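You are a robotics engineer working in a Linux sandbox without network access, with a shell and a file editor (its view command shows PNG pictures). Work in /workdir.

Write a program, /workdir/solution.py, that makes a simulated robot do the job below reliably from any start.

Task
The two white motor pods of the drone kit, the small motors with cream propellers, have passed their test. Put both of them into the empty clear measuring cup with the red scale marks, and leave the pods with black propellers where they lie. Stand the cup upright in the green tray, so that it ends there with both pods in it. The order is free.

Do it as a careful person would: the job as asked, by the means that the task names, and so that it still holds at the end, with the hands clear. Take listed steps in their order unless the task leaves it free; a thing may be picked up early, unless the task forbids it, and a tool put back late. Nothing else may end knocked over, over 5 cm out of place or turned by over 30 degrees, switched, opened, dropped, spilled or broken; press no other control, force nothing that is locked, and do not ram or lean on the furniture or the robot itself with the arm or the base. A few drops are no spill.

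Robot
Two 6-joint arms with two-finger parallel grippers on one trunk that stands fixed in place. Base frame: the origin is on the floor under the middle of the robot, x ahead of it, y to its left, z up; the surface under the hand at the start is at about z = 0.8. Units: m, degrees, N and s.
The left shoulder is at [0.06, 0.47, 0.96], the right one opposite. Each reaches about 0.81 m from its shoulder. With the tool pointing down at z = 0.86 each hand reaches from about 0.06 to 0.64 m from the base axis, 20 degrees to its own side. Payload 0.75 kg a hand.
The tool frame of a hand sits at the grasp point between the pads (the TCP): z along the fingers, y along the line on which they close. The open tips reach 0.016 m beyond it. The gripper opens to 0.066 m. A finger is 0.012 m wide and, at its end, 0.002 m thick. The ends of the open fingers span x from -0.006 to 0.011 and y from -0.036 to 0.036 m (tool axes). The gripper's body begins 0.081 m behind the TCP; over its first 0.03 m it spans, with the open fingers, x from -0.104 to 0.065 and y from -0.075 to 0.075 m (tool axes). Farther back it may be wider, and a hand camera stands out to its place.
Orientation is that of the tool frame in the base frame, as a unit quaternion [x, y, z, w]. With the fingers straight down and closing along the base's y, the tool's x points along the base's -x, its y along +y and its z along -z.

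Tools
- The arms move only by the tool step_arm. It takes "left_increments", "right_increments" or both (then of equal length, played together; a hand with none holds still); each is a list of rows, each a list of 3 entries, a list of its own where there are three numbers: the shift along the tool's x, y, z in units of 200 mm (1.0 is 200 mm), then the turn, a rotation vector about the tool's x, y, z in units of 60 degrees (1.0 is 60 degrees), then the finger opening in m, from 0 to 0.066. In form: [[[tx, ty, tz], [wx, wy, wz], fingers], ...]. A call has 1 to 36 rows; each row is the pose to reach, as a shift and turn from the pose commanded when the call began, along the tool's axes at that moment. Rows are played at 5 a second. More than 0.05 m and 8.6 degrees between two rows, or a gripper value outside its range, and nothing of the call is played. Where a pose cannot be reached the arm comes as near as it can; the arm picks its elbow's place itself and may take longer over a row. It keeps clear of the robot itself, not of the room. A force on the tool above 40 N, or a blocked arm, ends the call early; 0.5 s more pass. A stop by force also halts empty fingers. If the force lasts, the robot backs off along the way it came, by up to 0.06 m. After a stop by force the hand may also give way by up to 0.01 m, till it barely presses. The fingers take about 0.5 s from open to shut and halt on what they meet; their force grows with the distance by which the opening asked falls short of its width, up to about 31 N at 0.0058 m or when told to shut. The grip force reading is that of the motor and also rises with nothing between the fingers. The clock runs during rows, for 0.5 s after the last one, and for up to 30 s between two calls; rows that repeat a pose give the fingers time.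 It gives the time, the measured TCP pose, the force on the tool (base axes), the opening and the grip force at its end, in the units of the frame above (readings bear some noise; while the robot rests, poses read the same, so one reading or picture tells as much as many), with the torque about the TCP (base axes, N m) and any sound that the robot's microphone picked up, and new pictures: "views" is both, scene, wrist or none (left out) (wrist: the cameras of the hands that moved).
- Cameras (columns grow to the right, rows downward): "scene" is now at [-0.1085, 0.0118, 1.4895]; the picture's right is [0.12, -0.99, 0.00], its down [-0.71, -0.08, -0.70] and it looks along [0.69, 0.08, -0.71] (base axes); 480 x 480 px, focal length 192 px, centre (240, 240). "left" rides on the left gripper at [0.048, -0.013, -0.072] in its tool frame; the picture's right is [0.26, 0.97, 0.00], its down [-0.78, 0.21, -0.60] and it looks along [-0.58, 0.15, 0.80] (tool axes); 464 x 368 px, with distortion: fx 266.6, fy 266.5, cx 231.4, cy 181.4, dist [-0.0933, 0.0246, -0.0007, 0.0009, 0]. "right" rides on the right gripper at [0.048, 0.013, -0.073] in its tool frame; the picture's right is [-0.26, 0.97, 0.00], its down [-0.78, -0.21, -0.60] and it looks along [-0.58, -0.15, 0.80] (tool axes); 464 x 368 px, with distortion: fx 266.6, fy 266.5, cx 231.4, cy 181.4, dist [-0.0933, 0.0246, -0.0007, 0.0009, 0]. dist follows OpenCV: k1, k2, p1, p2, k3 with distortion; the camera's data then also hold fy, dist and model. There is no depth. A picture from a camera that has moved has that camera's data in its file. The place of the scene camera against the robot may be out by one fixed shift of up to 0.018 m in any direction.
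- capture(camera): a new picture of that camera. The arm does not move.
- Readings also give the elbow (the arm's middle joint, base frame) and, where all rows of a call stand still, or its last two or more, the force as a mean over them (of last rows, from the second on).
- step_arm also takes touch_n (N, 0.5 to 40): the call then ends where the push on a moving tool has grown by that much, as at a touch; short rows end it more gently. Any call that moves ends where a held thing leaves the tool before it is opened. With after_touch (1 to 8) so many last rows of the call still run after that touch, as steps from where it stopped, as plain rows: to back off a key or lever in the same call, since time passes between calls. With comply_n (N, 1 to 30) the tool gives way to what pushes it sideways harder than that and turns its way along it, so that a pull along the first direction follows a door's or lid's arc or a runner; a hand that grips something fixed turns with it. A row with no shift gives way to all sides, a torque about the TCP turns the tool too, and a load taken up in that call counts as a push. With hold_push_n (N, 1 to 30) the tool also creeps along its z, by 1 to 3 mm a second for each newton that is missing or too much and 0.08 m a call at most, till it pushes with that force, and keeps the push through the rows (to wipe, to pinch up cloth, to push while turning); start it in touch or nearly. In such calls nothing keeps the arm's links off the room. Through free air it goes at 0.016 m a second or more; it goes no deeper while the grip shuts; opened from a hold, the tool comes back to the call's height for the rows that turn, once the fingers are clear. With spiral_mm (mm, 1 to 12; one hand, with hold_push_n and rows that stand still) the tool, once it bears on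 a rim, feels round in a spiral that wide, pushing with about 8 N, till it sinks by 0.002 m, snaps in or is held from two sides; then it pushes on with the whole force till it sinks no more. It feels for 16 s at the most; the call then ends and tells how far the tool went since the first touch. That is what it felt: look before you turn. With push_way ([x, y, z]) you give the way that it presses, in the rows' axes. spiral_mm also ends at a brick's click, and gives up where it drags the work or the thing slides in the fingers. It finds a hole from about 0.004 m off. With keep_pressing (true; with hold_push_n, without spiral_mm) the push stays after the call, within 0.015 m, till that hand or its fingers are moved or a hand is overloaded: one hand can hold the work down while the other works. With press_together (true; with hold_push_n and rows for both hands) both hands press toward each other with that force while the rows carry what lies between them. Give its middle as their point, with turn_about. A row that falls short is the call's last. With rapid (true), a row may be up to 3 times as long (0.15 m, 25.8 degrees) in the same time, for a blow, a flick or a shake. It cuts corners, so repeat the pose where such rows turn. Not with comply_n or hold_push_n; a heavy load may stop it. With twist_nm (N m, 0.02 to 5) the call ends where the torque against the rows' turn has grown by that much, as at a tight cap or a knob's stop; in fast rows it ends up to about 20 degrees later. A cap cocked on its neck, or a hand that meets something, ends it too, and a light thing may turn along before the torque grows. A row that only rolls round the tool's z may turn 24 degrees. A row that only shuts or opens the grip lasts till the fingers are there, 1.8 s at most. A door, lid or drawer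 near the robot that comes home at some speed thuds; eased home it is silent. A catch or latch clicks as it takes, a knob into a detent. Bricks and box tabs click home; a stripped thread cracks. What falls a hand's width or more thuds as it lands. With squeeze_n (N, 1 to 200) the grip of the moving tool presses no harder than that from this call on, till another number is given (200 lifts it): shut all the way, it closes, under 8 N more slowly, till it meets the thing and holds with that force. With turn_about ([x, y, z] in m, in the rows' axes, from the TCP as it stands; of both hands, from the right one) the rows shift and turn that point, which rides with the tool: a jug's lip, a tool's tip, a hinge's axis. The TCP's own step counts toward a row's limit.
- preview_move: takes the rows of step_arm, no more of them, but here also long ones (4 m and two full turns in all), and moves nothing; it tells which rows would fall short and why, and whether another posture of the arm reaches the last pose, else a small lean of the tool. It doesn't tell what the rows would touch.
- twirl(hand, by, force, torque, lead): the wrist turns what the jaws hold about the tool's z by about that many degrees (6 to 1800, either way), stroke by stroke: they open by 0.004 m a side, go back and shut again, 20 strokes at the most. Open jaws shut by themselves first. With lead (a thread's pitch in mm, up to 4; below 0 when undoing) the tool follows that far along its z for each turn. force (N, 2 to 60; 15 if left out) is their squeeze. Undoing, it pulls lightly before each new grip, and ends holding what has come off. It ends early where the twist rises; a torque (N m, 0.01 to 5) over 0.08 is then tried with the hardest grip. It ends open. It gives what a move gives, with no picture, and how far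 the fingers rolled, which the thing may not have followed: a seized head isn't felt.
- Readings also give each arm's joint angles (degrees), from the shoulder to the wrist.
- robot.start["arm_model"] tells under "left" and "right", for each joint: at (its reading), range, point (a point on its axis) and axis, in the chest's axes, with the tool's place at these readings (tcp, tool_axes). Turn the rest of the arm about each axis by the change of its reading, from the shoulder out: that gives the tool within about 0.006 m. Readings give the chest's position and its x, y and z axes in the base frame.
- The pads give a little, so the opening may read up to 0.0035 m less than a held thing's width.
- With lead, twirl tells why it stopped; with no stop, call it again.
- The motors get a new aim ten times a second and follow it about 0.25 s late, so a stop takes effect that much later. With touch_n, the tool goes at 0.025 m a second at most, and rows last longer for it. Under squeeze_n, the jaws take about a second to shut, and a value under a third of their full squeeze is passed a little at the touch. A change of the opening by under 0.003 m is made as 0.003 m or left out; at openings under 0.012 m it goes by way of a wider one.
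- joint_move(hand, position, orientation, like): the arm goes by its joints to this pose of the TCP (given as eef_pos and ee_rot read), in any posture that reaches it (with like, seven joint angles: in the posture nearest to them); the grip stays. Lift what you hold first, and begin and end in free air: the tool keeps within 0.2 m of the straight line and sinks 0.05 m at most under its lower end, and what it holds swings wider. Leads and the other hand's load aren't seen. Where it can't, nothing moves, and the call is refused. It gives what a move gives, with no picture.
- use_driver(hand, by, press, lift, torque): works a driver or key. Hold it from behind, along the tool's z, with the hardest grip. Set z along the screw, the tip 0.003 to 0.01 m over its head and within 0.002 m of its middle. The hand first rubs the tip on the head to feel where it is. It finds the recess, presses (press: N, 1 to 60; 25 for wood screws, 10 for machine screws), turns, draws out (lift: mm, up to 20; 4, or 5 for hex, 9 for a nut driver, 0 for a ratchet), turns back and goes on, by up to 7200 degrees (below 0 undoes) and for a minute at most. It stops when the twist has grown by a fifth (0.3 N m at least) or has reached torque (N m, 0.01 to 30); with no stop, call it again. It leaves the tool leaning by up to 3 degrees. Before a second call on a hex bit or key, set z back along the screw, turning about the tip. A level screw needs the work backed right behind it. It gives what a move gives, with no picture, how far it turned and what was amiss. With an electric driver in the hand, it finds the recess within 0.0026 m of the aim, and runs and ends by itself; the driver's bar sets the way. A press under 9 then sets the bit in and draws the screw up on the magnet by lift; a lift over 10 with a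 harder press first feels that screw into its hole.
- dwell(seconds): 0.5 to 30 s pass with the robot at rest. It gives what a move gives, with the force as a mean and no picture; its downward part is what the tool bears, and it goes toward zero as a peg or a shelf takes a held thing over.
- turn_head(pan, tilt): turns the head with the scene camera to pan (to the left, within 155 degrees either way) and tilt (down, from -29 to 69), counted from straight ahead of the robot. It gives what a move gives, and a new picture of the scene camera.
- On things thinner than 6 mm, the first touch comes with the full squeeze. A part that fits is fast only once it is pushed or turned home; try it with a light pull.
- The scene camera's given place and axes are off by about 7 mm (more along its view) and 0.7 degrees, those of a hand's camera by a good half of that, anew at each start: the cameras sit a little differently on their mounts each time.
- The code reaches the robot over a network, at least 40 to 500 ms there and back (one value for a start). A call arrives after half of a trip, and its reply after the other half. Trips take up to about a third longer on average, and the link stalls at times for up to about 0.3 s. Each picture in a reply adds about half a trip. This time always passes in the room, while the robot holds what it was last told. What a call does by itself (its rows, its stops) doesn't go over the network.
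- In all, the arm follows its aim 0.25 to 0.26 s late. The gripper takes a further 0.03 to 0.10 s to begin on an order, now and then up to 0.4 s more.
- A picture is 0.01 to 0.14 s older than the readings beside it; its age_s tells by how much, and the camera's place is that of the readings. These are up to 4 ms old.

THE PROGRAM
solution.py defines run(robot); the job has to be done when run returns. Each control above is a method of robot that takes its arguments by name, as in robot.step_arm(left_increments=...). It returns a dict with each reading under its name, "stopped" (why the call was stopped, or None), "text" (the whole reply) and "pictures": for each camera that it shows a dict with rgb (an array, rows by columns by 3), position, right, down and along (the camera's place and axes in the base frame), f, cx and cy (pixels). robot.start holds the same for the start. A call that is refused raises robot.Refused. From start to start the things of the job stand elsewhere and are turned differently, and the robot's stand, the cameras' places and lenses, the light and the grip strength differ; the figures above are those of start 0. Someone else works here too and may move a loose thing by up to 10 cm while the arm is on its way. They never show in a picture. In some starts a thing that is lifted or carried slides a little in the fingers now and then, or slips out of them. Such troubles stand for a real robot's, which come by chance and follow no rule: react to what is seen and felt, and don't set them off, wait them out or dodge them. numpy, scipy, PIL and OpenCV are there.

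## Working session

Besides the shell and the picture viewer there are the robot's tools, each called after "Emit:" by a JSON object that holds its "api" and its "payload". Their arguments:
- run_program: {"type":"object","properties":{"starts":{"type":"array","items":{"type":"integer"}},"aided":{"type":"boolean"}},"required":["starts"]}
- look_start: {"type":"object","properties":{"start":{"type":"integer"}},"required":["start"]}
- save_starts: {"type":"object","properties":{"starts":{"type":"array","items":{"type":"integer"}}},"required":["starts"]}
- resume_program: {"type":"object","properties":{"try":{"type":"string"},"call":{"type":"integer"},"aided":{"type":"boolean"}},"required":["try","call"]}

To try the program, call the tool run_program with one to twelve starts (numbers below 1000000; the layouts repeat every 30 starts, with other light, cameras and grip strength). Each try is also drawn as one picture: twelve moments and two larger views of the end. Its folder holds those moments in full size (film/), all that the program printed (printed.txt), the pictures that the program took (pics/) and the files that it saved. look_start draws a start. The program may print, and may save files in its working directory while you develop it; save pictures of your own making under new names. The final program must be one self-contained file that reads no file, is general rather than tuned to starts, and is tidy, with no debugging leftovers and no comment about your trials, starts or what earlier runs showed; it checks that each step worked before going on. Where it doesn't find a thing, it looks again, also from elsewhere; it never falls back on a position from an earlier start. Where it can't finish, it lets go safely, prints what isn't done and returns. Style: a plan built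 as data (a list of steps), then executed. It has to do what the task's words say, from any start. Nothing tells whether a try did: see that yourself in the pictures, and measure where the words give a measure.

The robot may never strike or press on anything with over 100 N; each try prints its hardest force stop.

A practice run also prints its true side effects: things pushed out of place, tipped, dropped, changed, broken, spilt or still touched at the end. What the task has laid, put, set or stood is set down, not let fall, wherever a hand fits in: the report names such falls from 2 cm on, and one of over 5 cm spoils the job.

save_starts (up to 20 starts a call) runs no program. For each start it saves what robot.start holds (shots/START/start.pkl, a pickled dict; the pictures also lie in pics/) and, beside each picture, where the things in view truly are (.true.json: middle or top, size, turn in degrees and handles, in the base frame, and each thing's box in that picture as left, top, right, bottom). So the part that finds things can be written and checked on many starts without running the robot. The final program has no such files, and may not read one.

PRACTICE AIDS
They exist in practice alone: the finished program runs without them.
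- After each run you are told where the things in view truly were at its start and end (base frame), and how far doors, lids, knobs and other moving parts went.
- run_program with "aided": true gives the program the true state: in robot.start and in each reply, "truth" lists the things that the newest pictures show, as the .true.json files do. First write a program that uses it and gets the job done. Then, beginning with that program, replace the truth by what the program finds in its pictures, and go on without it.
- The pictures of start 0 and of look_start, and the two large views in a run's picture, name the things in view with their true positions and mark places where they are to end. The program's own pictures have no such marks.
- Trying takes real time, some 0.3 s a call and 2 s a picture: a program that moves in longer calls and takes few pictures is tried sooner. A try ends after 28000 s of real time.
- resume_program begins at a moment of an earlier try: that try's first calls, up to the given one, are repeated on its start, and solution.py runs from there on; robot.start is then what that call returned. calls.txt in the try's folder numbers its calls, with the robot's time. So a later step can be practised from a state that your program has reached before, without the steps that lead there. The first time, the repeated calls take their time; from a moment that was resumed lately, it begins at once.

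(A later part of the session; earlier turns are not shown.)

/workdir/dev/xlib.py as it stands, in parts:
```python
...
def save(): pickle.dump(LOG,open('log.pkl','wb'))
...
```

```bash
cd /workdir; cat src/a_geometry.py src/c_arms.py src/c_hand.py
```

```text
"""Stand the clear measuring cup in the green tray and put the two white motor pods into it.

One arm does the job. It finds things with its hand camera, which it calibrates on marks of the bench, and
takes each pod by its guard. The steps, each with the check that it holds, are listed in PLAN at the end.
Lengths are in metres and angles in degrees; a pose is a place and a matrix whose columns are the axes.
"""
import copy
from functools import lru_cache

import cv2
import numpy as np
from scipy import ndimage
from scipy.sparse import coo_matrix
from scipy.spatial import cKDTree
from scipy.spatial.transform import Rotation

TABLE = 0.8
UP = np.array([0.0, 0.0, 1.0])
SHOULDER = {"left": np.array([0.06, 0.47, 0.96]), "right": np.array([0.06, -0.47, 0.96])}
MIRROR = {"left": -1.0, "right": 1.0}
ELBOW_OFFSET, UPPER_ARM, FOREARM, HAND = 0.05955, 0.3, 0.3, 0.19973
WIDE_OPEN = 0.066


class Trouble(Exception):
    """A step of the job could not be done."""


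class Slipped(Trouble):
    """What the fingers held may no longer be between them."""


# ---------------------------------------------------------------- geometry

def unit(v):
    v = np.asarray(v, float)
    return v / np.maximum(np.linalg.norm(v, axis=-1, keepdims=True), 1e-12)


def turn(axis, degrees):
    """Rotation matrices about base axis 0, 1 or 2; degrees may be an array."""
    a = np.radians(np.asarray(degrees, float))
    i, j = (axis + 1) % 3, (axis + 2) % 3
    m = np.zeros(a.shape + (3, 3))
    m[..., axis, axis] = 1.0
    m[..., i, i] = m[..., j, j] = np.cos(a)
    m[..., j, i] = np.sin(a)
    m[..., i, j] = -np.sin(a)
    return m


def spin(vector):
    return Rotation.from_rotvec(vector).as_matrix()


def spin_of(matrix):
    return Rotation.from_matrix(matrix).as_rotvec()


def angle_between(a, b):
    return np.degrees(np.arccos(np.clip((np.sum(a * b, axis=(-1, -2)) - 1) / 2, -1, 1)))


def flipped(m):
    return np.swapaxes(m, -1, -2)


def undone(pose):
    """The pose of the outer frame as seen from the frame with this pose."""
    return -pose[0] @ pose[1], pose[1].T


def every(*choices):
    """All combinations of the choices, as one flat array for each."""
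    return [g.ravel() for g in np.meshgrid(*choices, indexing="ij")]


def tool_axes(azimuth, tilt, roll=0.0):
    """Fingers down, leaning by tilt toward azimuth, then rolled about their own axis."""
    return turn(2, azimuth) @ turn(1, 180.0 - np.asarray(tilt, float)) @ turn(2, roll)


def bearing(side, point):
    d = np.asarray(point)[:2] - SHOULDER[side][:2]
    return np.degrees(np.arctan2(d[1], d[0]))


def forward(side, q):
    """Tool place and axes for six joint angles (degrees)."""
    q, s = np.asarray(q, float), MIRROR[side]
    axes = turn(2, s * q[..., 0]) @ turn(1, q[..., 1])
    place = SHOULDER[side] + axes @ np.array([ELBOW_OFFSET, 0.0, UPPER_ARM])
    axes = axes @ turn(1, q[..., 2])
    place = place + axes[..., 2] * FOREARM
    axes = axes @ turn(2, s * q[..., 3]) @ turn(1, q[..., 4]) @ turn(2, s * q[..., 5])
    return place + axes[..., 2] * HAND, axes


def inverse(side, place, axes):
    """Joint angles for a tool pose; out of reach the elbow comes out straight."""
    s = MIRROR[side]
    w = place - axes[..., 2] * HAND - SHOULDER[side]
    upper, lean = np.hypot(ELBOW_OFFSET, UPPER_ARM), np.arctan2(ELBOW_OFFSET, UPPER_ARM)
    waist, out = np.degrees(np.arctan2(w[..., 1], w[..., 0])), np.hypot(w[..., 0], w[..., 1])
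    bend = np.arccos(np.clip((out ** 2 + w[..., 2] ** 2 - upper ** 2 - FOREARM ** 2) / (2 * upper * FOREARM), -1, 1))
    shoulder = np.arctan2(out, w[..., 2]) - np.arctan2(FOREARM * np.sin(bend), upper + FOREARM * np.cos(bend)) - lean
    shoulder, elbow = np.degrees(shoulder), np.degrees(bend + lean)
    m = flipped(turn(2, waist) @ turn(1, shoulder + elbow)) @ axes
    wrist = np.degrees([np.arctan2(m[..., 1, 2], m[..., 0, 2]), np.arccos(np.clip(m[..., 2, 2], -1, 1)),
                        np.arctan2(m[..., 2, 1], -m[..., 2, 0])])
    return np.stack([s * waist, shoulder, elbow, s * wrist[0], wrist[1], s * wrist[2]], -1)


JOINT_LOW = np.array([-120.0, -60.0, 12.0, -150.0, 4.0, -173.0])
JOINT_HIGH = np.array([120.0, 70.0, 170.0, 150.0, 124.0, 173.0])


def joint_room(q):
    """Degrees left to the nearest joint limit or singular posture."""
    return np.minimum(q - JOINT_LOW, JOINT_HIGH - q).min(-1)


# ---------------------------------------------------------------- arms

CRUISE = 0.135


def joint_play(q):
    """How far each soft joint rests from its aim after moving up (first row) or down (second row)."""
    upper, fore = np.sin(np.radians([q[1] + 11.2, q[1] + q[2]]))
    return np.array([[-0.17, -1.1 + 0.4 * upper + 1.25 * fore, -0.15, -0.2, -0.25, -0.29],
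                     [0.17, -0.1 + 1.55 * upper + 1.85 * fore, 1.0, 0.15, 0.3, 0.25]])


def between(start, end, shares):
    """Poses on the straight way from one pose to another."""
    shares = np.asarray(shares, float)[:, None]
    return start[0] + shares * (end[0] - start[0]), spin(shares * spin_of(end[1] @ start[1].T)) @ start[1]


class Arm:
    """One arm with its gripper and camera; poses are true poses as far as the camera has learned them."""

    def __init__(self, robot, side):
        self.robot, self.side, self.eye = robot, side, Eye(side, robot.start)
        self.take(robot.start)
        self.aim, self.opening = None, min(self.width, WIDE_OPEN)
        self.way, self.learned = np.zeros(6, int), np.zeros((2, 6))
        self.load, self.least_width = np.zeros((0, 4)), None
        self.barred, self.adrift = [], False

    def take(self, reply):
        axes = Rotation.from_quat(reply[self.side + "_ee_rot"]).as_matrix()
        self.q = inverse(self.side, np.array(reply[self.side + "_eef_pos"]), axes)
        self.width, self.squeeze = reply[self.side + "_grip_width"], reply[self.side + "_finger_force"]
        self.stopped, self.fell_short = reply.get("stopped"), "out of reach" in reply.get("text", "")

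    @property
    def pose(self):
        return self.eye.tool_pose(self.q)

    def anchor(self):
        """Command the present posture outright, so that later rows start from a known aim."""
        aim = self.q - joint_play(self.q).mean(0)
        place, axes = forward(self.side, aim)
        self.take(self.robot.joint_move(hand=self.side, position=place.tolist(), like=np.insert(aim, 2, 0).tolist(),
                                        orientation=Rotation.from_matrix(axes).as_quat().tolist()))
        self.aim, self.adrift = aim, False

    def send(self, aims, **options):
        """Play joint aims as rows of step_arm; False if a call was stopped or fell short."""
        dense = [self.aim]
        for aim in aims:
            a, b = forward(self.side, dense[-1]), forward(self.side, aim)
            parts = int(max(np.linalg.norm(b[0] - a[0]) / 0.04, angle_between(a[1], b[1]) / 7.0)) + 1
            dense.extend(np.linspace(dense[-1], aim, parts + 1)[1:])
        for first in range(0, len(dense) - 1, 22):
            places, axes = forward(self.side, np.array(dense[first:first + 23]))
            shifts = (places[1:] - places[0]) @ axes[0] / 0.2
            turns = np.degrees(spin_of(axes[0].T @ axes[1:])) / 60
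            rows = [[s.tolist(), t.tolist(), float(self.opening)] for s, t in zip(shifts, turns)]
            self.take(self.robot.step_arm(**{self.side + "_increments": rows}, **options))
            self.aim = dense[first + len(rows)]
            if self.stopped:
                self.aim, self.adrift = self.q, True
            elif self.fell_short:
                self.aim, self.adrift = self.q - joint_play(self.q).mean(0), True
                self.barred.append(self.q)
            if self.least_width is not None and self.width < self.least_width:
                self.least_width = None
                raise Slipped("the fingers have closed further")
            if self.stopped or self.fell_short:
                return False
        return True

    def follow(self, path, free=True, **options):
        """Move through joint readings, aiming past the play of each joint."""
        if self.aim is None:
            self.anchor()
        aims, at, aim, moved = [], self.q, self.aim, np.zeros(6, bool)
        for q in path:
            moves = np.abs(q - at) > 0.05
            self.way = np.where(moves, q < at, self.way).astype(int)
            past = (joint_play(q) + self.learned)[self.way, np.arange(6)]
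            if not aims:
                aims.append(np.where(moves, at - past, aim))
            at, aim, moved = np.where(moves, q, at), np.where(moves, q - past, aim), moved | moves
            aims.append(aim)
        if not self.send(aims + [aim] * 2, **options):
            return False
        if free:
            self.learned[self.way, np.arange(6)] += np.where(moved, 0.8 * (self.q - at), 0.0)
            self.learned = np.clip(self.learned, -0.7, 0.7)
        return True

    def persist(self, q, way, **options):
        """Follow way() to q. Friction alone can stop a stretched arm, so go on after a stop while there is headway."""
        nearest, stalls = np.inf, 0
        while not self.follow(way(), **options):
            left = np.abs(q - self.q).max()
            stalls, nearest = stalls + (left > nearest - 1.0), min(left, nearest)
            if stalls > 2:
                raise Trouble("the arm is held back")

    def ease(self, places, axes, least_elbow=JOINT_LOW[2]):
        """Degrees of room that the joints have at these tool poses; a stretched elbow counts as short of room."""
        q = self.eye.joints_for(places, axes)
        room = np.minimum(joint_room(q), 0.5 * (q[..., 2] - least_elbow))
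        for posture in self.barred:
            room = np.minimum(room, np.abs(q - posture).max(-1) - 6)
        return np.where(clear_of_robot(self.side, *forward(self.side, q)), room, -90)

    def load_height(self, places, axes):
        return (axes[..., 2, :] @ self.load[:, :3].T - self.load[:, 3]).min(-1, initial=0.0) + places[..., 2] - TABLE

    def height(self, places, axes):
        """Height over the table of the lowest point of the hand and its load."""
        return np.min([*hand_heights(places, axes, self.opening), self.load_height(places, axes)], 0)

    def travel(self, q, step=0.04):
        """Swing to these joint readings, rising midway as far as needed to keep hand and load above everything."""
        def way():
            places, _ = forward(self.side, np.linspace(self.q, q, 9))
            length = np.linalg.norm(np.diff(places, axis=0), axis=1).sum()
            shares = np.linspace(0, 1, int(max(length / step, np.abs(q - self.q).max() / (170 * step))) + 2)
            for rise in range(0, 30, 2):
                path = self.q + shares[:, None] * (q - self.q) - rise * np.sin(np.pi * shares)[:, None] * np.eye(6)[1]
                low = self.height(*self.eye.tool_pose(path))
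                need = np.minimum(low[0] + 0.4 * length * shares, low[-1] + 0.4 * length * (1 - shares))
                if (low > np.minimum(need, CRUISE) - 0.003).all():
                    break
            return path[1:]
        if self.adrift:
            self.anchor()
        self.persist(q, way)

    def slide(self, pose, step=0.01, **options):
        """Go to a pose in a straight line."""
        def way():
            here = self.pose
            rows = int(max(np.linalg.norm(pose[0] - here[0]) / step,
                           angle_between(pose[1], here[1]) / (300 * step))) + 1
            return self.eye.joints_for(*between(here, pose, np.arange(1, rows + 1) / rows))
        self.persist(self.eye.joints_for(*pose), way, **options)

    def rise(self, height=CRUISE - 0.03):
        """Lift the hand straight up till it and its load are this high over the table."""
        place, axes = self.pose
        if self.height(place, axes) < height - 0.005:
            self.slide((place + (height - self.height(place, axes)) * UP, axes), 0.015)

    def settle(self, pose, within=0.0017, tries=6):
        """Take out what the soft joints have left of a move. Small moves scatter too, so each try asks less."""
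        for slack in 0.0003 * np.arange(tries):
            here = self.pose
            off = np.linalg.norm(pose[0] - here[0])
            if off < within + slack and angle_between(pose[1], here[1]) < 1.5:
                return
            self.slide(pose)
            if off > 0.008 and np.linalg.norm(self.pose[0] - here[0]) < 0.002:
                break  # Something is in the way.
        self.adrift |= bool(np.linalg.norm(pose[0] - self.pose[0]) > 0.004)

    def grip(self, opening, rows=4, **options):
        self.opening = float(np.clip(opening, 0.0, WIDE_OPEN))
        if self.aim is None:
            self.anchor()
        return self.send([self.aim] * rows, **options)

    def let_go(self, opening):
        self.load, self.least_width = np.zeros((0, 4)), None
        self.grip(opening, 5)

    def look(self, learn=False):
        picture = self.robot.capture(camera=self.side)["pictures"][self.side]
        return self.eye.add(picture, self.width, learn and not len(self.load))

    def hide_load(self, view):
        """Mark what the load covers in the latest view."""
        place, axes = self.pose
        return view.hide(np.c_[place + self.load[:, :3] @ axes.T, self.load[:, 3]])

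    def outlooks(self, target, distance, slant):
        """Postures that show a place past the fingers and their load, each with its line of sight and drawback."""
        side, tilt, roll, farther = every(np.arange(-60, 61, 20), np.arange(0, 73, 6), np.arange(-165, 166, 15),
                                          [0, 0.04, 0.08])
        axes = tool_axes(bearing(self.side, target) + side, tilt, roll)
        offset, mount = self.eye.mount()
        beside = -np.sign(((self.load[:, :3] - offset) @ mount)[:, 0].sum())
        sight = axes @ mount @ unit([0.45 * beside, -0.35 if beside else -0.1, 1.0])
        places = target - (distance + farther)[:, None] * sight - axes @ offset
        q, lean = self.eye.joints_for(places, axes), np.degrees(np.arccos(-sight[:, 2]))
        fine = (self.ease(places, axes) > 8) & (self.height(places, axes) > target[2] - TABLE + 0.075)
        fine &= (lean < 64) & (np.abs(q[:, 3]) < 75) & (q[:, 2] > 40)
        if not fine.any():
            raise Trouble("a place cannot be looked at")
        strain = 0.0006 * np.abs(q[:, 3]) + 0.02 * np.maximum(50 - q[:, 2], 0) + 0.022 * np.maximum(lean - slant, 0)
        return q[fine], sight[fine], (strain + 5 * farther)[fine]

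    def tour(self, target, distance, slant, count):
        """Some of the outlooks, with lines of sight as different as the arm allows, in a handy order."""
        q, sight, strain = self.outlooks(target, distance, slant)
        chosen, apart = [], -sight[:, 2]
        while len(chosen) < count:
            chosen.append(np.argmax(apart - strain))
            apart = np.linalg.norm(sight[:, None] - sight[chosen], axis=-1).min(1)
            apart = np.where(apart < 0.1, apart - 1, apart)
        tour = sorted(q[chosen], key=lambda posture: posture[5])
        return tour[::-1] if abs(tour[-1][5] - self.q[5]) < abs(tour[0][5] - self.q[5]) else tour


# Lower and upper corners, in the tool frame, of the gripper's slide, camera, motor and wrist.
HAND_BOXES = np.array([[[-0.028, -0.077, -0.115], [0.028, 0.077, -0.08]],
                       [[0.02, -0.036, -0.115], [0.068, 0.036, -0.064]],
                       [[-0.105, -0.036, -0.14], [0.0, 0.036, -0.08]],
                       [[-0.04, -0.04, -0.25], [0.04, 0.04, -0.11]]])
STAND_EDGE = np.array([0.16, 0.795])


def box_distance(gaps):
    return np.linalg.norm(np.maximum(gaps, 0), axis=-1) + np.minimum(gaps.max(-1), 0)


def hand_clearance(local, opening):
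    """Rough distance from the gripper of points given in the tool frame (below zero: inside)."""
    x, y, back = local[..., 0], np.abs(local[..., 1]) - opening / 2, TIP - local[..., 2]
    half, inner, outer = (np.interp(back, FINGER[:, 0], FINGER[:, n]) for n in (1, 2, 3))
    gap = box_distance(np.stack([np.maximum(-back, back - 0.1), 0.94 * (np.abs(x) - half),
                                 np.maximum(inner - y, 0.92 * (y - outer))], -1))
    for low, high in HAND_BOXES:
        gap = np.minimum(gap, box_distance(np.maximum(low - local, local - high)))
    return gap


def hand_heights(place, axes, opening):
    """Height over the table of the lowest point of the fingers, and of the rest of the hand."""
    rise = axes[..., 2, :]
    fingers = (rise @ finger_corners(opening).reshape(-1, 3).T).min(-1)
    body = (rise[..., None, None, :] * HAND_BOXES).min(-2).sum(-1).min(-1)
    return place[..., 2] + fingers - TABLE, place[..., 2] + body - TABLE


def clear_of_robot(side, place, axes):
    """Whether the hand keeps off the plate that the arms stand on, and off its own arm's foot."""
    corners = np.concatenate([np.transpose(every(*box.T)) for box in HAND_BOXES]
                             + [finger_corners(WIDE_OPEN).reshape(-1, 3)])
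    points = place[..., None, :] + corners @ flipped(axes)
    off_foot = np.linalg.norm((points - SHOULDER[side])[..., :2], axis=-1) > 0.15
    return ((box_distance(points[..., ::2] - STAND_EDGE) > 0.045) & off_foot).all(-1)
```

```bash
cd /workdir; grep -n -i -E "start [0-9]|trial|earlier run|debug|truth|open\(|pickle|TODO|practice" solution.py; grep -n "print(" solution.py; diff <(cat /tmp/final_v10.py) solution.py | grep -c '^[<>]'
```

```text
2014:            print(f"Trying to {purpose}: a move was refused ({refusal}).")
2017:            print(f"Trying to {purpose}: what was seen could not be worked out ({error!r}).")
2019:            print(f"Trying to {purpose}: {trouble}.")
2053:            print(f"Not done: could not {purpose}, nor do the steps after that.")
2057:    print("Both white pods are in the cup, and the cup stands in the tray.")
216
```

```bash
cd /workdir; cp solution.py /tmp/final_v11.py; cp -r src /tmp/src_v11; md5sum solution.py
```

```text
f80812d03e1acf5d2b5653c459f779f9  solution.py
```

Emit:
{"api": "run_program", "payload": {"starts": [618,625,627,628,629,630]}}

```text
start 618: the program ran to its end; ended at 483 s after 198 calls; force stops 0; side effects: none; picture: runs/058_start618/film.png
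truly, at the start (base frame, m): white clockwise motor pod middle [0.654, 0.119, 0.82], turned 2.0 degrees; measuring cup middle [0.396, 0.15, 0.84], turned 39.0 degrees; white clockwise motor pod middle [0.578, 0.052, 0.816], turned -63.0 degrees; green pass tray top [0.298, -0.018, 0.803], turned -5.0 degrees; pass tray middle [0.298, -0.018, 0.811], turned -5.0 degrees; arm card middle [0.497, 0.184, 0.804], turned 177.0 degrees; guide cover middle [0.56, 0.19, 0.803], turned to -0.0 degrees (shut 0.0, open 178.0); build guide middle [0.56, 0.19, 0.802], turned -86.0 degrees; hub power key middle [0.523, 0.373, 0.806], slid to -0.0 (shut 0.0, open 0.002); micro plug middle [0.478, 0.056, 0.802], turned -93.0 degrees; parts list middle [0.565, 0.189, 0.8], its own corners [[0.487, 0.237, 0.8], [0.494, 0.13, 0.8], [0.644, 0.14, 0.8], [0.636, 0.248, 0.8]], 100% lying open; zip bag middle [0.508, 0.068, 0.803], its own corners [[0.462, 0.1, 0.804], [0.458, 0.042, 0.805], [0.552, 0.036, 0.802], [0.556, 0.094, 0.805]], 100% lying open; charging lead middle [0.507, 0.07, 0.801]; arm card middle [0.591, 0.181, 0.806], turned 180.0 degrees; arm card middle [0.597, 0.192, 0.804], turned -180.0 degrees; black anticlockwise motor pod middle [0.589, 0.116, 0.821], turned 87.0 degrees
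truly, at the end (base frame, m): white clockwise motor pod middle [0.301, -0.018, 0.874], turned -156.0 degrees; measuring cup middle [0.299, -0.02, 0.844], turned 39.0 degrees; white clockwise motor pod middle [0.296, -0.016, 0.865], turned -119.0 degrees; green pass tray top [0.298, -0.018, 0.803], turned -5.0 degrees; guide cover middle [0.56, 0.19, 0.803], turned to -0.0 degrees (shut 0.0, open 178.0); flight hub middle [0.55, 0.4, 0.809], turned -90.0 degrees; charger mode slider middle [0.602, -0.416, 0.838], slid to 0.0 (shut 0.0, open 0.032); arm card middle [0.591, 0.181, 0.806], turned 180.0 degrees; arm card middle [0.497, 0.184, 0.804], turned 177.0 degrees; charger start key middle [0.603, -0.486, 0.833], slid to -0.0 (shut 0.0, open 0.002); flight cell middle [0.51, -0.452, 0.804], turned 6.0 degrees; mixing pot middle [0.7, 0.25, 0.82], turned -90.0 degrees; flight cell middle [0.518, -0.396, 0.804], turned -7.0 degrees; flight cell middle [0.518, -0.508, 0.804], turned 19.0 degrees; cell charger middle [0.64, -0.45, 0.817], turned -90.0 degrees; flight cell middle [0.51, -0.564, 0.804], turned 32.0 degrees
truly, parts that move: guide cover turns from 0 (shut) to 178 (open) degrees: -0 at the start, -0 to -0 on the way, -0 at the end; hub power key slides from 0 (shut) to 2 (open) mm: -0 at the start, -0 to -0 on the way, -0 at the end; throttle dial turns from 0 (shut) to 120 (open) degrees: 0 at the start, 0 to 0 on the way, 0 at the end; charger mode slider slides from 0 (shut) to 32 (open) mm: 0 at the start, 0 to 0 on the way, 0 at the end; thrust stand switch turns from 0 (shut) to 24 (open) degrees: 0 at the start, 0 to 0 on the way, 0 at the end; propeller turns from 0 (shut) to 360 (open) degrees: 0 at the start, -0.1 to 4.8 on the way, 0.1 at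 the end; propeller turns from 0 (shut) to 360 (open) degrees: 0 at the start, -0.1 to 0 on the way, -0.1 at the end; propeller turns from 0 (shut) to 360 (open) degrees: 1.3 at the start, 1.3 to 1.3 on the way, 1.3 at the end
Both white pods are in the cup, and the cup stands in the tray.

start 625: the program ran to its end; ended at 598 s after 231 calls; force stops 0; side effects: none; picture: runs/058_start625/film.png
truly, at the start (base frame, m): white clockwise motor pod middle [0.654, 0.119, 0.82], turned 2.0 degrees; measuring cup middle [0.301, 0.2, 0.84], turned -101.0 degrees; white clockwise motor pod middle [0.578, 0.052, 0.816], turned -63.0 degrees; green pass tray top [0.31, -0.197, 0.803], turned 133.0 degrees; pass tray middle [0.31, -0.197, 0.811], turned 133.0 degrees; arm card middle [0.497, 0.184, 0.804], turned 177.0 degrees; zip bag middle [0.508, 0.068, 0.803], its own corners [[0.462, 0.1, 0.804], [0.458, 0.042, 0.805], [0.552, 0.036, 0.802], [0.556, 0.094, 0.805]], 100% lying open; charging lead middle [0.507, 0.07, 0.801]; USB plug middle [0.518, 0.074, 0.803], turned -124.0 degrees; guide cover middle [0.56, 0.191, 0.803], turned to -0.0 degrees (shut 0.0, open 178.0); build guide middle [0.56, 0.191, 0.802], turned -86.0 degrees; arm card middle [0.532, -0.074, 0.801], turned -88.0 degrees; black anticlockwise motor pod middle [0.589, 0.116, 0.821], turned 87.0 degrees; propeller middle [0.586, 0.073, 0.821], turned to 0.0 degrees (shut 0.0, open 360.0); arm card middle [0.591, 0.181, 0.806], turned 180.0 degrees; arm card middle [0.597, 0.192, 0.804], turned -180.0 degrees
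truly, at the end (base frame, m): white clockwise motor pod middle [0.306, -0.197, 0.876], turned 175.0 degrees; measuring cup middle [0.312, -0.198, 0.844], turned -121.0 degrees; white clockwise motor pod middle [0.318, -0.2, 0.864], turned -113.0 degrees; green pass tray top [0.31, -0.197, 0.803], turned 133.0 degrees; guide cover middle [0.56, 0.191, 0.803], turned to -0.0 degrees (shut 0.0, open 178.0); flight hub middle [0.55, 0.4, 0.809], turned -90.0 degrees; charger mode slider middle [0.602, -0.416, 0.838], slid to 0.0 (shut 0.0, open 0.032); arm card middle [0.591, 0.181, 0.806], turned 180.0 degrees; arm card middle [0.497, 0.184, 0.804], turned 177.0 degrees; charger start key middle [0.603, -0.486, 0.833], slid to -0.0 (shut 0.0, open 0.002); mixing pot middle [0.7, 0.25, 0.82], turned -90.0 degrees; flight cell middle [0.51, -0.452, 0.804], turned 6.0 degrees; flight cell middle [0.518, -0.396, 0.804], turned -7.0 degrees; cell charger middle [0.64, -0.45, 0.817], turned -90.0 degrees; flight cell middle [0.518, -0.508, 0.804], turned 19.0 degrees; flight cell middle [0.51, -0.564, 0.804], turned 32.0 degrees
truly, parts that move: guide cover turns from 0 (shut) to 178 (open) degrees: -0 at the start, -0 to -0 on the way, -0 at the end; propeller turns from 0 (shut) to 360 (open) degrees: 0 at the start, -3.1 to 2.1 on the way, 0.1 at the end; throttle dial turns from 0 (shut) to 120 (open) degrees: 0 at the start, 0 to 0 on the way, 0 at the end; hub power key slides from 0 (shut) to 2 (open) mm: -0 at the start, -0 to -0 on the way, -0 at the end; test key slides from 0 (shut) to 2 (open) mm: -0 at the start, -0 to -0 on the way, -0 at the end; charger mode slider slides from 0 (shut) to 32 (open) mm: 0 at the start, 0 to 0 on the way, 0 at the end; thrust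 stand switch turns from 0 (shut) to 24 (open) degrees: 0 at the start, 0 to 0 on the way, 0 at the end; bottom third parts cabinet drawer slides from 0 (shut) to 125 (open) mm: 0 at the start, 0 to 0 on the way, 0 at the end
Trying to take hold of the cup: the cup may have been moved.
Trying to take hold of the cup: the fingers missed the cup.
Trying to find the cup and see what is in it: the cup has been moved.
Both white pods are in the cup, and the cup stands in the tray.

start 627: the program ran to its end; ended at 477 s after 177 calls; force stops 0; side effects: none; picture: runs/058_start627/film.png
truly, at the start (base frame, m): white clockwise motor pod middle [0.654, 0.119, 0.82], turned 2.0 degrees; measuring cup middle [0.318, 0.014, 0.84], turned -17.0 degrees; white clockwise motor pod middle [0.578, 0.052, 0.816], turned -63.0 degrees; green pass tray top [0.419, -0.136, 0.803], turned 109.0 degrees; pass tray middle [0.419, -0.136, 0.811], turned 109.0 degrees; torn arm card middle [0.515, 0.678, 0.801], turned -96.0 degrees; arm card middle [0.532, -0.074, 0.801], turned -88.0 degrees; remote throttle middle [0.642, 0.602, 0.836], slid to 0.0 (shut 0.0, open 0.036); zip bag middle [0.508, 0.068, 0.803], its own corners [[0.462, 0.1, 0.804], [0.458, 0.042, 0.805], [0.552, 0.036, 0.802], [0.556, 0.094, 0.805]], 100% lying open; charging lead middle [0.507, 0.07, 0.801]; reject tray middle [0.64, 0.85, 0.811], turned -90.0 degrees; throttle dial middle [0.6, -0.27, 0.852], turned to 0.0 degrees (shut 0.0, open 120.0)
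truly, at the end (base frame, m): white clockwise motor pod middle [0.403, -0.139, 0.881], turned -147.0 degrees; measuring cup middle [0.416, -0.136, 0.844], turned -18.0 degrees; white clockwise motor pod middle [0.419, -0.141, 0.864], turned -144.0 degrees; green pass tray top [0.419, -0.136, 0.803], turned 109.0 degrees; flight hub middle [0.55, 0.4, 0.809], turned -90.0 degrees; guide cover middle [0.56, 0.191, 0.803], turned to -0.0 degrees (shut 0.0, open 178.0); arm card middle [0.597, 0.192, 0.804], turned -180.0 degrees; arm card middle [0.591, 0.181, 0.806], turned 180.0 degrees; arm card middle [0.497, 0.184, 0.804], turned 177.0 degrees; mixing pot middle [0.7, 0.25, 0.82], turned -90.0 degrees; black anticlockwise motor pod middle [0.589, 0.116, 0.821], turned 87.0 degrees; charger mode slider middle [0.602, -0.416, 0.838], slid to 0.0 (shut 0.0, open 0.032); flight cell middle [0.51, -0.452, 0.804], turned 6.0 degrees; flight cell middle [0.518, -0.396, 0.804], turned -7.0 degrees; charger start key middle [0.603, -0.486, 0.833], slid to -0.0 (shut 0.0, open 0.002); flight cell middle [0.518, -0.508, 0.804], turned 19.0 degrees
truly, parts that move: remote throttle slides from 0 (shut) to 36 (open) mm: 0 at the start, 0 to 0 on the way, 0 at the end; throttle dial turns from 0 (shut) to 120 (open) degrees: 0 at the start, 0 to 0 on the way, 0 at the end; charger start key slides from 0 (shut) to 2 (open) mm: -0 at the start, -0 to -0 on the way, -0 at the end; thrust stand switch turns from 0 (shut) to 24 (open) degrees: 0 at the start, 0 to 0 on the way, 0 at the end; guide cover turns from 0 (shut) to 178 (open) degrees: -0 at the start, -0 to -0 on the way, -0 at the end; propeller turns from 0 (shut) to 360 (open) degrees: 0 at the start, -13.7 to 0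 on the way, 0 at the end; hub power key slides from 0 (shut) to 2 (open) mm: -0 at the start, -0 to -0 on the way, -0 at the end; propeller turns from 0 (shut) to 360 (open) degrees: 1.3 at the start, 1.3 to 1.3 on the way, 1.3 at the end
Trying to bring it over the cup: the fingers have closed further.
Both white pods are in the cup, and the cup stands in the tray.

start 628: the program ran to its end; ended at 507 s after 207 calls; force stops 0; side effects: none; picture: runs/058_start628/film.png
truly, at the start (base frame, m): white clockwise motor pod middle [0.654, 0.069, 0.82], turned 2.0 degrees; measuring cup middle [0.418, -0.019, 0.84], turned 11.0 degrees; white clockwise motor pod middle [0.578, 0.002, 0.816], turned -63.0 degrees; green pass tray top [0.314, -0.17, 0.803], turned 178.0 degrees; pass tray middle [0.314, -0.17, 0.811], turned 178.0 degrees; arm card middle [0.497, 0.134, 0.804], turned 177.0 degrees; arm card middle [0.532, -0.125, 0.801], turned -88.0 degrees; zip bag middle [0.508, 0.018, 0.803], its own corners [[0.462, 0.05, 0.804], [0.458, -0.008, 0.805], [0.552, -0.014, 0.802], [0.556, 0.044, 0.805]], 100% lying open; charging lead middle [0.507, 0.02, 0.801]; guide cover middle [0.56, 0.14, 0.803], turned to -0.0 degrees (shut 0.0, open 178.0); build guide middle [0.56, 0.14, 0.802], turned -86.0 degrees; parts list middle [0.565, 0.139, 0.8], its own corners [[0.487, 0.187, 0.8], [0.494, 0.08, 0.8], [0.644, 0.09, 0.8], [0.636, 0.198, 0.8]], 100% lying open; hub power key middle [0.523, 0.323, 0.806], slid to -0.0 (shut 0.0, open 0.002); arm card middle [0.591, 0.131, 0.806], turned 180.0 degrees; black anticlockwise motor pod middle [0.589, 0.066, 0.821], turned 87.0 degrees; arm card middle [0.597, 0.142, 0.804], turned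 -180.0 degrees
truly, at the end (base frame, m): white clockwise motor pod middle [0.314, -0.171, 0.873], turned -152.0 degrees; measuring cup middle [0.313, -0.172, 0.844], turned 11.0 degrees; white clockwise motor pod middle [0.308, -0.168, 0.865], turned -119.0 degrees; green pass tray top [0.314, -0.17, 0.803], turned 178.0 degrees; flight hub middle [0.55, 0.35, 0.809], turned -90.0 degrees; charger mode slider middle [0.602, -0.466, 0.838], slid to 0.0 (shut 0.0, open 0.032); flight cell middle [0.518, -0.446, 0.804], turned -7.0 degrees; guide cover middle [0.56, 0.14, 0.803], turned to -0.0 degrees (shut 0.0, open 178.0); flight cell middle [0.51, -0.502, 0.804], turned 6.0 degrees; throttle dial middle [0.6, -0.32, 0.852], turned to 0.0 degrees (shut 0.0, open 120.0); arm card middle [0.597, 0.142, 0.804], turned -180.0 degrees; mixing pot middle [0.7, 0.2, 0.82], turned -90.0 degrees; arm card middle [0.591, 0.131, 0.806], turned 180.0 degrees; arm card middle [0.497, 0.134, 0.804], turned 177.0 degrees; charger start key middle [0.603, -0.536, 0.833], slid to -0.0 (shut 0.0, open 0.002); flight cell middle [0.518, -0.558, 0.804], turned 19.0 degrees
truly, parts that move: guide cover turns from 0 (shut) to 178 (open) degrees: -0 at the start, -0 to -0 on the way, -0 at the end; hub power key slides from 0 (shut) to 2 (open) mm: -0 at the start, -0 to -0 on the way, -0 at the end; throttle dial turns from 0 (shut) to 120 (open) degrees: 0 at the start, 0 to 0 on the way, 0 at the end; thrust stand switch turns from 0 (shut) to 24 (open) degrees: 0 at the start, 0 to 0 on the way, 0 at the end; propeller turns from 0 (shut) to 360 (open) degrees: 1.3 at the start, 0 to 9.6 on the way, 1.5 at the end; test key slides from 0 (shut) to 2 (open) mm: -0 at the start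, -0 to -0 on the way, -0 at the end; charger mode slider slides from 0 (shut) to 32 (open) mm: 0 at the start, 0 to 0 on the way, 0 at the end; propeller turns from 0 (shut) to 360 (open) degrees: 0 at the start, 0 to 0.5 on the way, 0.5 at the end
Both white pods are in the cup, and the cup stands in the tray.

start 629: the program ran to its end; ended at 644 s after 217 calls; force stops 0; side effects: none; picture: runs/058_start629/film.png
truly, at the start (base frame, m): white clockwise motor pod middle [0.704, 0.169, 0.82], turned 2.0 degrees; measuring cup middle [0.353, 0.295, 0.84], turned -167.0 degrees; white clockwise motor pod middle [0.628, 0.102, 0.816], turned -63.0 degrees; green pass tray top [0.342, -0.11, 0.803], turned 142.0 degrees; pass tray middle [0.342, -0.11, 0.811], turned 142.0 degrees; hub power key middle [0.573, 0.423, 0.806], slid to -0.0 (shut 0.0, open 0.002); arm card middle [0.547, 0.234, 0.804], turned 177.0 degrees; flight hub middle [0.6, 0.45, 0.809], turned -90.0 degrees; guide cover middle [0.61, 0.24, 0.803], turned to -0.0 degrees (shut 0.0, open 178.0); build guide middle [0.61, 0.24, 0.802], turned -86.0 degrees; parts list middle [0.615, 0.239, 0.8], its own corners [[0.537, 0.287, 0.8], [0.544, 0.18, 0.8], [0.694, 0.19, 0.8], [0.686, 0.298, 0.8]], 100% lying open; arm card middle [0.641, 0.231, 0.806], turned 180.0 degrees; arm card middle [0.647, 0.242, 0.804], turned -180.0 degrees; micro plug middle [0.528, 0.106, 0.802], turned -93.0 degrees; zip bag middle [0.558, 0.118, 0.803], its own corners [[0.512, 0.15, 0.804], [0.508, 0.092, 0.805], [0.602, 0.086, 0.802], [0.606, 0.144, 0.805]], 100% lying open; arm card middle [0.582, -0.025, 0.801], turned -88.0 degrees
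truly, at the end (base frame, m): white clockwise motor pod middle [0.343, -0.104, 0.877], turned -158.0 degrees; measuring cup middle [0.342, -0.105, 0.844], turned -151.0 degrees; white clockwise motor pod middle [0.339, -0.103, 0.866], turned -116.0 degrees; green pass tray top [0.342, -0.11, 0.803], turned 142.0 degrees; arm card middle [0.547, 0.234, 0.804], turned 177.0 degrees; guide cover middle [0.61, 0.24, 0.803], turned to -0.0 degrees (shut 0.0, open 178.0); arm card middle [0.641, 0.231, 0.806], turned 180.0 degrees; charger start key middle [0.653, -0.436, 0.833], slid to -0.0 (shut 0.0, open 0.002); charger mode slider middle [0.652, -0.366, 0.838], slid to 0.0 (shut 0.0, open 0.032); flight cell middle [0.56, -0.402, 0.804], turned 6.0 degrees; flight cell middle [0.568, -0.458, 0.804], turned 19.0 degrees; flight cell middle [0.56, -0.514, 0.804], turned 32.0 degrees; flight hub middle [0.6, 0.45, 0.809], turned -90.0 degrees; zip bag middle [0.558, 0.118, 0.803], its own corners [[0.512, 0.15, 0.804], [0.508, 0.092, 0.805], [0.602, 0.086, 0.804], [0.606, 0.144, 0.805]], 100% lying open; cell charger middle [0.69, -0.4, 0.817], turned -90.0 degrees; mixing pot middle [0.75, 0.3, 0.82], turned -90.0 degrees
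truly, parts that move: hub power key slides from 0 (shut) to 2 (open) mm: -0 at the start, -0 to -0 on the way, -0 at the end; guide cover turns from 0 (shut) to 178 (open) degrees: -0 at the start, -0 to -0 on the way, -0 at the end; charger mode slider slides from 0 (shut) to 32 (open) mm: 0 at the start, 0 to 0 on the way, 0 at the end; throttle dial turns from 0 (shut) to 120 (open) degrees: 0 at the start, 0 to 0 on the way, 0 at the end; propeller turns from 0 (shut) to 360 (open) degrees: 1.3 at the start, 0 to 6.9 on the way, 0 at the end; propeller turns from 0 (shut) to 360 (open) degrees: 0 at the start, 0 to 0 on the way, 0 at the end; propeller turns from 0 (shut) to 360 (open) degrees: 1.3 at the start, 1.3 to 1.3 on the way, 1.3 at the end; charger start key slides from 0 (shut) to 2 (open) mm: -0 at the start, -0 to -0 on the way, -0 at the end
Trying to take hold of the cup: the cup may have been moved.
Trying to find the cup and see what is in it: the cup has been moved.
Both white pods are in the cup, and the cup stands in the tray.

start 630: the program ran to its end; ended at 439 s after 178 calls; force stops 0; side effects: none; picture: runs/058_start630/film.png
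truly, at the start (base frame, m): white clockwise motor pod middle [0.654, 0.169, 0.82], turned 2.0 degrees; measuring cup middle [0.315, 0.273, 0.84], turned -127.0 degrees; white clockwise motor pod middle [0.578, 0.102, 0.816], turned -63.0 degrees; green pass tray top [0.319, -0.116, 0.803], turned 153.0 degrees; pass tray middle [0.319, -0.116, 0.811], turned 153.0 degrees; micro plug middle [0.478, 0.106, 0.802], turned -93.0 degrees; arm card middle [0.532, -0.025, 0.801], turned -88.0 degrees; zip bag middle [0.508, 0.118, 0.803], its own corners [[0.462, 0.15, 0.804], [0.458, 0.092, 0.805], [0.552, 0.086, 0.802], [0.556, 0.144, 0.805]], 100% lying open; charging lead middle [0.507, 0.12, 0.801]; arm card middle [0.497, 0.234, 0.804], turned 177.0 degrees; USB plug middle [0.518, 0.124, 0.803], turned -124.0 degrees; throttle dial middle [0.6, -0.22, 0.852], turned to 0.0 degrees (shut 0.0, open 120.0); guide cover middle [0.56, 0.24, 0.803], turned to -0.0 degrees (shut 0.0, open 178.0); build guide middle [0.56, 0.24, 0.802], turned -86.0 degrees; hub power key middle [0.523, 0.423, 0.806], slid to -0.0 (shut 0.0, open 0.002); parts list middle [0.565, 0.239, 0.8], its own corners [[0.487, 0.287, 0.8], [0.494, 0.18, 0.8], [0.644, 0.19, 0.8], [0.636, 0.298, 0.8]], 100% lying open
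truly, at the end (base frame, m): white clockwise motor pod middle [0.319, -0.117, 0.875], turned -174.0 degrees; measuring cup middle [0.319, -0.116, 0.844], turned -127.0 degrees; white clockwise motor pod middle [0.313, -0.11, 0.866], turned -139.0 degrees; green pass tray top [0.319, -0.116, 0.803], turned 153.0 degrees; guide cover middle [0.56, 0.24, 0.803], turned to -0.0 degrees (shut 0.0, open 178.0); arm card middle [0.591, 0.231, 0.806], turned 180.0 degrees; arm card middle [0.497, 0.234, 0.804], turned 177.0 degrees; charger start key middle [0.603, -0.436, 0.833], slid to -0.0 (shut 0.0, open 0.002); charger mode slider middle [0.602, -0.366, 0.838], slid to 0.0 (shut 0.0, open 0.032); black anticlockwise motor pod middle [0.589, 0.166, 0.821], turned 87.0 degrees; mixing pot middle [0.7, 0.3, 0.82], turned -90.0 degrees; flight cell middle [0.518, -0.458, 0.804], turned 19.0 degrees; flight cell middle [0.51, -0.402, 0.804], turned 6.0 degrees; cell charger middle [0.64, -0.4, 0.817], turned -90.0 degrees; flight cell middle [0.518, -0.346, 0.804], turned -7.0 degrees; flight cell middle [0.51, -0.514, 0.804], turned 32.0 degrees
truly, parts that move: throttle dial turns from 0 (shut) to 120 (open) degrees: 0 at the start, 0 to 0 on the way, 0 at the end; guide cover turns from 0 (shut) to 178 (open) degrees: -0 at the start, -0 to -0 on the way, -0 at the end; hub power key slides from 0 (shut) to 2 (open) mm: -0 at the start, -0 to -0 on the way, -0 at the end; bench scale tare button slides from 0 (shut) to 2 (open) mm: -0 at the start, -0 to -0 on the way, -0 at the end; propeller turns from 0 (shut) to 360 (open) degrees: 1.3 at the start, 1.3 to 1.3 on the way, 1.3 at the end; propeller turns from 0 (shut) to 360 (open) degrees: 0 at the start, 0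 to 0 on the way, 0 at the end; charger mode slider slides from 0 (shut) to 32 (open) mm: 0 at the start, 0 to 0 on the way, 0 at the end; propeller turns from 0 (shut) to 360 (open) degrees: 0 at the start, 0 to 35.4 on the way, 0 at the end
Both white pods are in the cup, and the cup stands in the tray.
```

View /workdir/runs/058_start627/film.png

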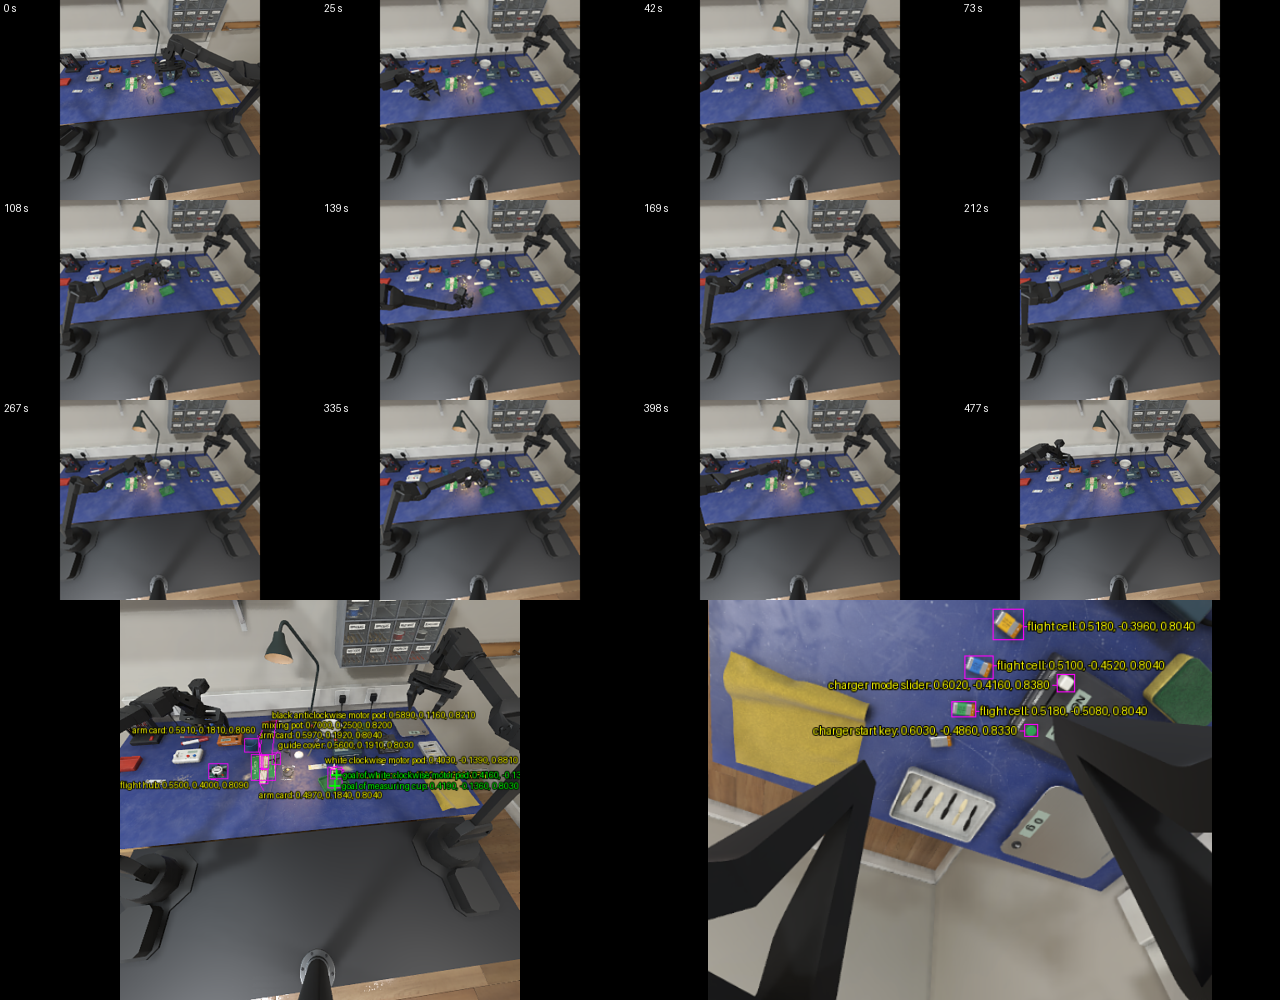

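```bash
cd /workdir/runs/058_start627; ls film pics | tr '\n' ' ' | cut -c1-2500; tail -30 calls.txt | cut -c1-160
```

```text
film: 00_0s.png 01_25s.png 02_42s.png 03_73s.png 04_108s.png 05_139s.png 06_169s.png 07_212s.png 08_267s.png 09_335s.png 10_398s.png 11_477s.png  pics: 000_left.json 000_left.png 000_right.json 000_right.png 000_scene.json 000_scene.png 008_left.json 008_left.png 011_left.json 011_left.png 014_left.json 014_left.png 017_left.json 017_left.png 019_left.json 019_left.png 022_left.json 022_left.png 024_left.json 024_left.png 027_left.json 027_left.png 029_left.json 029_left.png 032_left.json 032_left.png 036_left.json 036_left.png 039_left.json 039_left.png 042_left.json 042_left.png 044_left.json 044_left.png 047_left.json 047_left.png 049_left.json 049_left.png 057_left.json 057_left.png 060_left.json 060_left.png 065_left.json 065_left.png 075_left.json 075_left.png 085_left.json 085_left.png 088_left.json 088_left.png 092_left.json 092_left.png 095_left.json 095_left.png 099_left.json 099_left.png 101_left.json 101_left.png 103_left.json 103_left.png 110_left.json 110_left.png 113_left.json 113_left.png 115_left.json 115_left.png 117_left.json 117_left.png 120_left.json 120_left.png 123_left.json 123_left.png 126_left.json 126_left.png 132_left.json 132_left.png 139_left.json 139_left.png 141_left.json 141_left.png 145_left.json 145_left.png 149_left.json 149_left.png 151_left.json 151_left.png 154_left.json 154_left.png 157_left.json 157_left.png 161_left.json 161_left.png 163_left.json 163_left.png 169_left.json 169_left.png 171_left.json 171_left.png 176_left.json 176_left.png 182_left.json 182_left.png 186_left.json 186_left.png 190_left.json 190_left.png 194_left.json 194_left.png 204_left.json 204_left.png 208_left.json 208_left.png 210_left.json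 210_left.png 212_left.json 212_left.png 214_left.json 214_left.png 
148 400.6 s step_arm
149 400.9 s capture
150 406.4 s step_arm
151 409.8 s step_arm
152 411.6 s step_arm
153 411.9 s capture
154 414.1 s step_arm
155 416.1 s step_arm
156 418.5 s step_arm
157 418.8 s capture
158 421.2 s step_arm
159 422.8 s step_arm
160 424.4 s step_arm
161 426.0 s step_arm
162 428.0 s step_arm
163 430.8 s step_arm
164 433.4 s step_arm
165 438.5 s step_arm
166 438.8 s capture
167 444.6 s step_arm
168 448.4 s step_arm
169 448.6 s capture
170 453.8 s step_arm
171 454.1 s capture
172 458.3 s step_arm
173 458.6 s capture
174 462.2 s step_arm
175 462.5 s capture
176 471.4 s step_arm
177 476.4 s step_arm
```

```bash
cd /workdir; cat > dev/endsheet.py <<'E'
import sys,glob
from PIL import Image, ImageDraw
rows=[]
for r in sys.argv[1:]:
    fs=sorted(f for f in glob.glob(f'/workdir/runs/{r}/pics/*.png') if 'scene' not in f)[-4:]
    rows.append((r,fs))
W,H=348,276
im=Image.new('RGB',(4*W,len(rows)*H))
for j,(r,fs) in enumerate(rows):
    for i,f in enumerate(fs): im.paste(Image.open(f).convert('RGB').resize((W,H)),(i*W,j*H))
    ImageDraw.Draw(im).text((4,j*H+4),r,fill=(255,255,0))
im.save('/tmp/a.png')
E
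python dev/endsheet.py 058_start627 058_start625 058_start629
```

```text
(no output)
```

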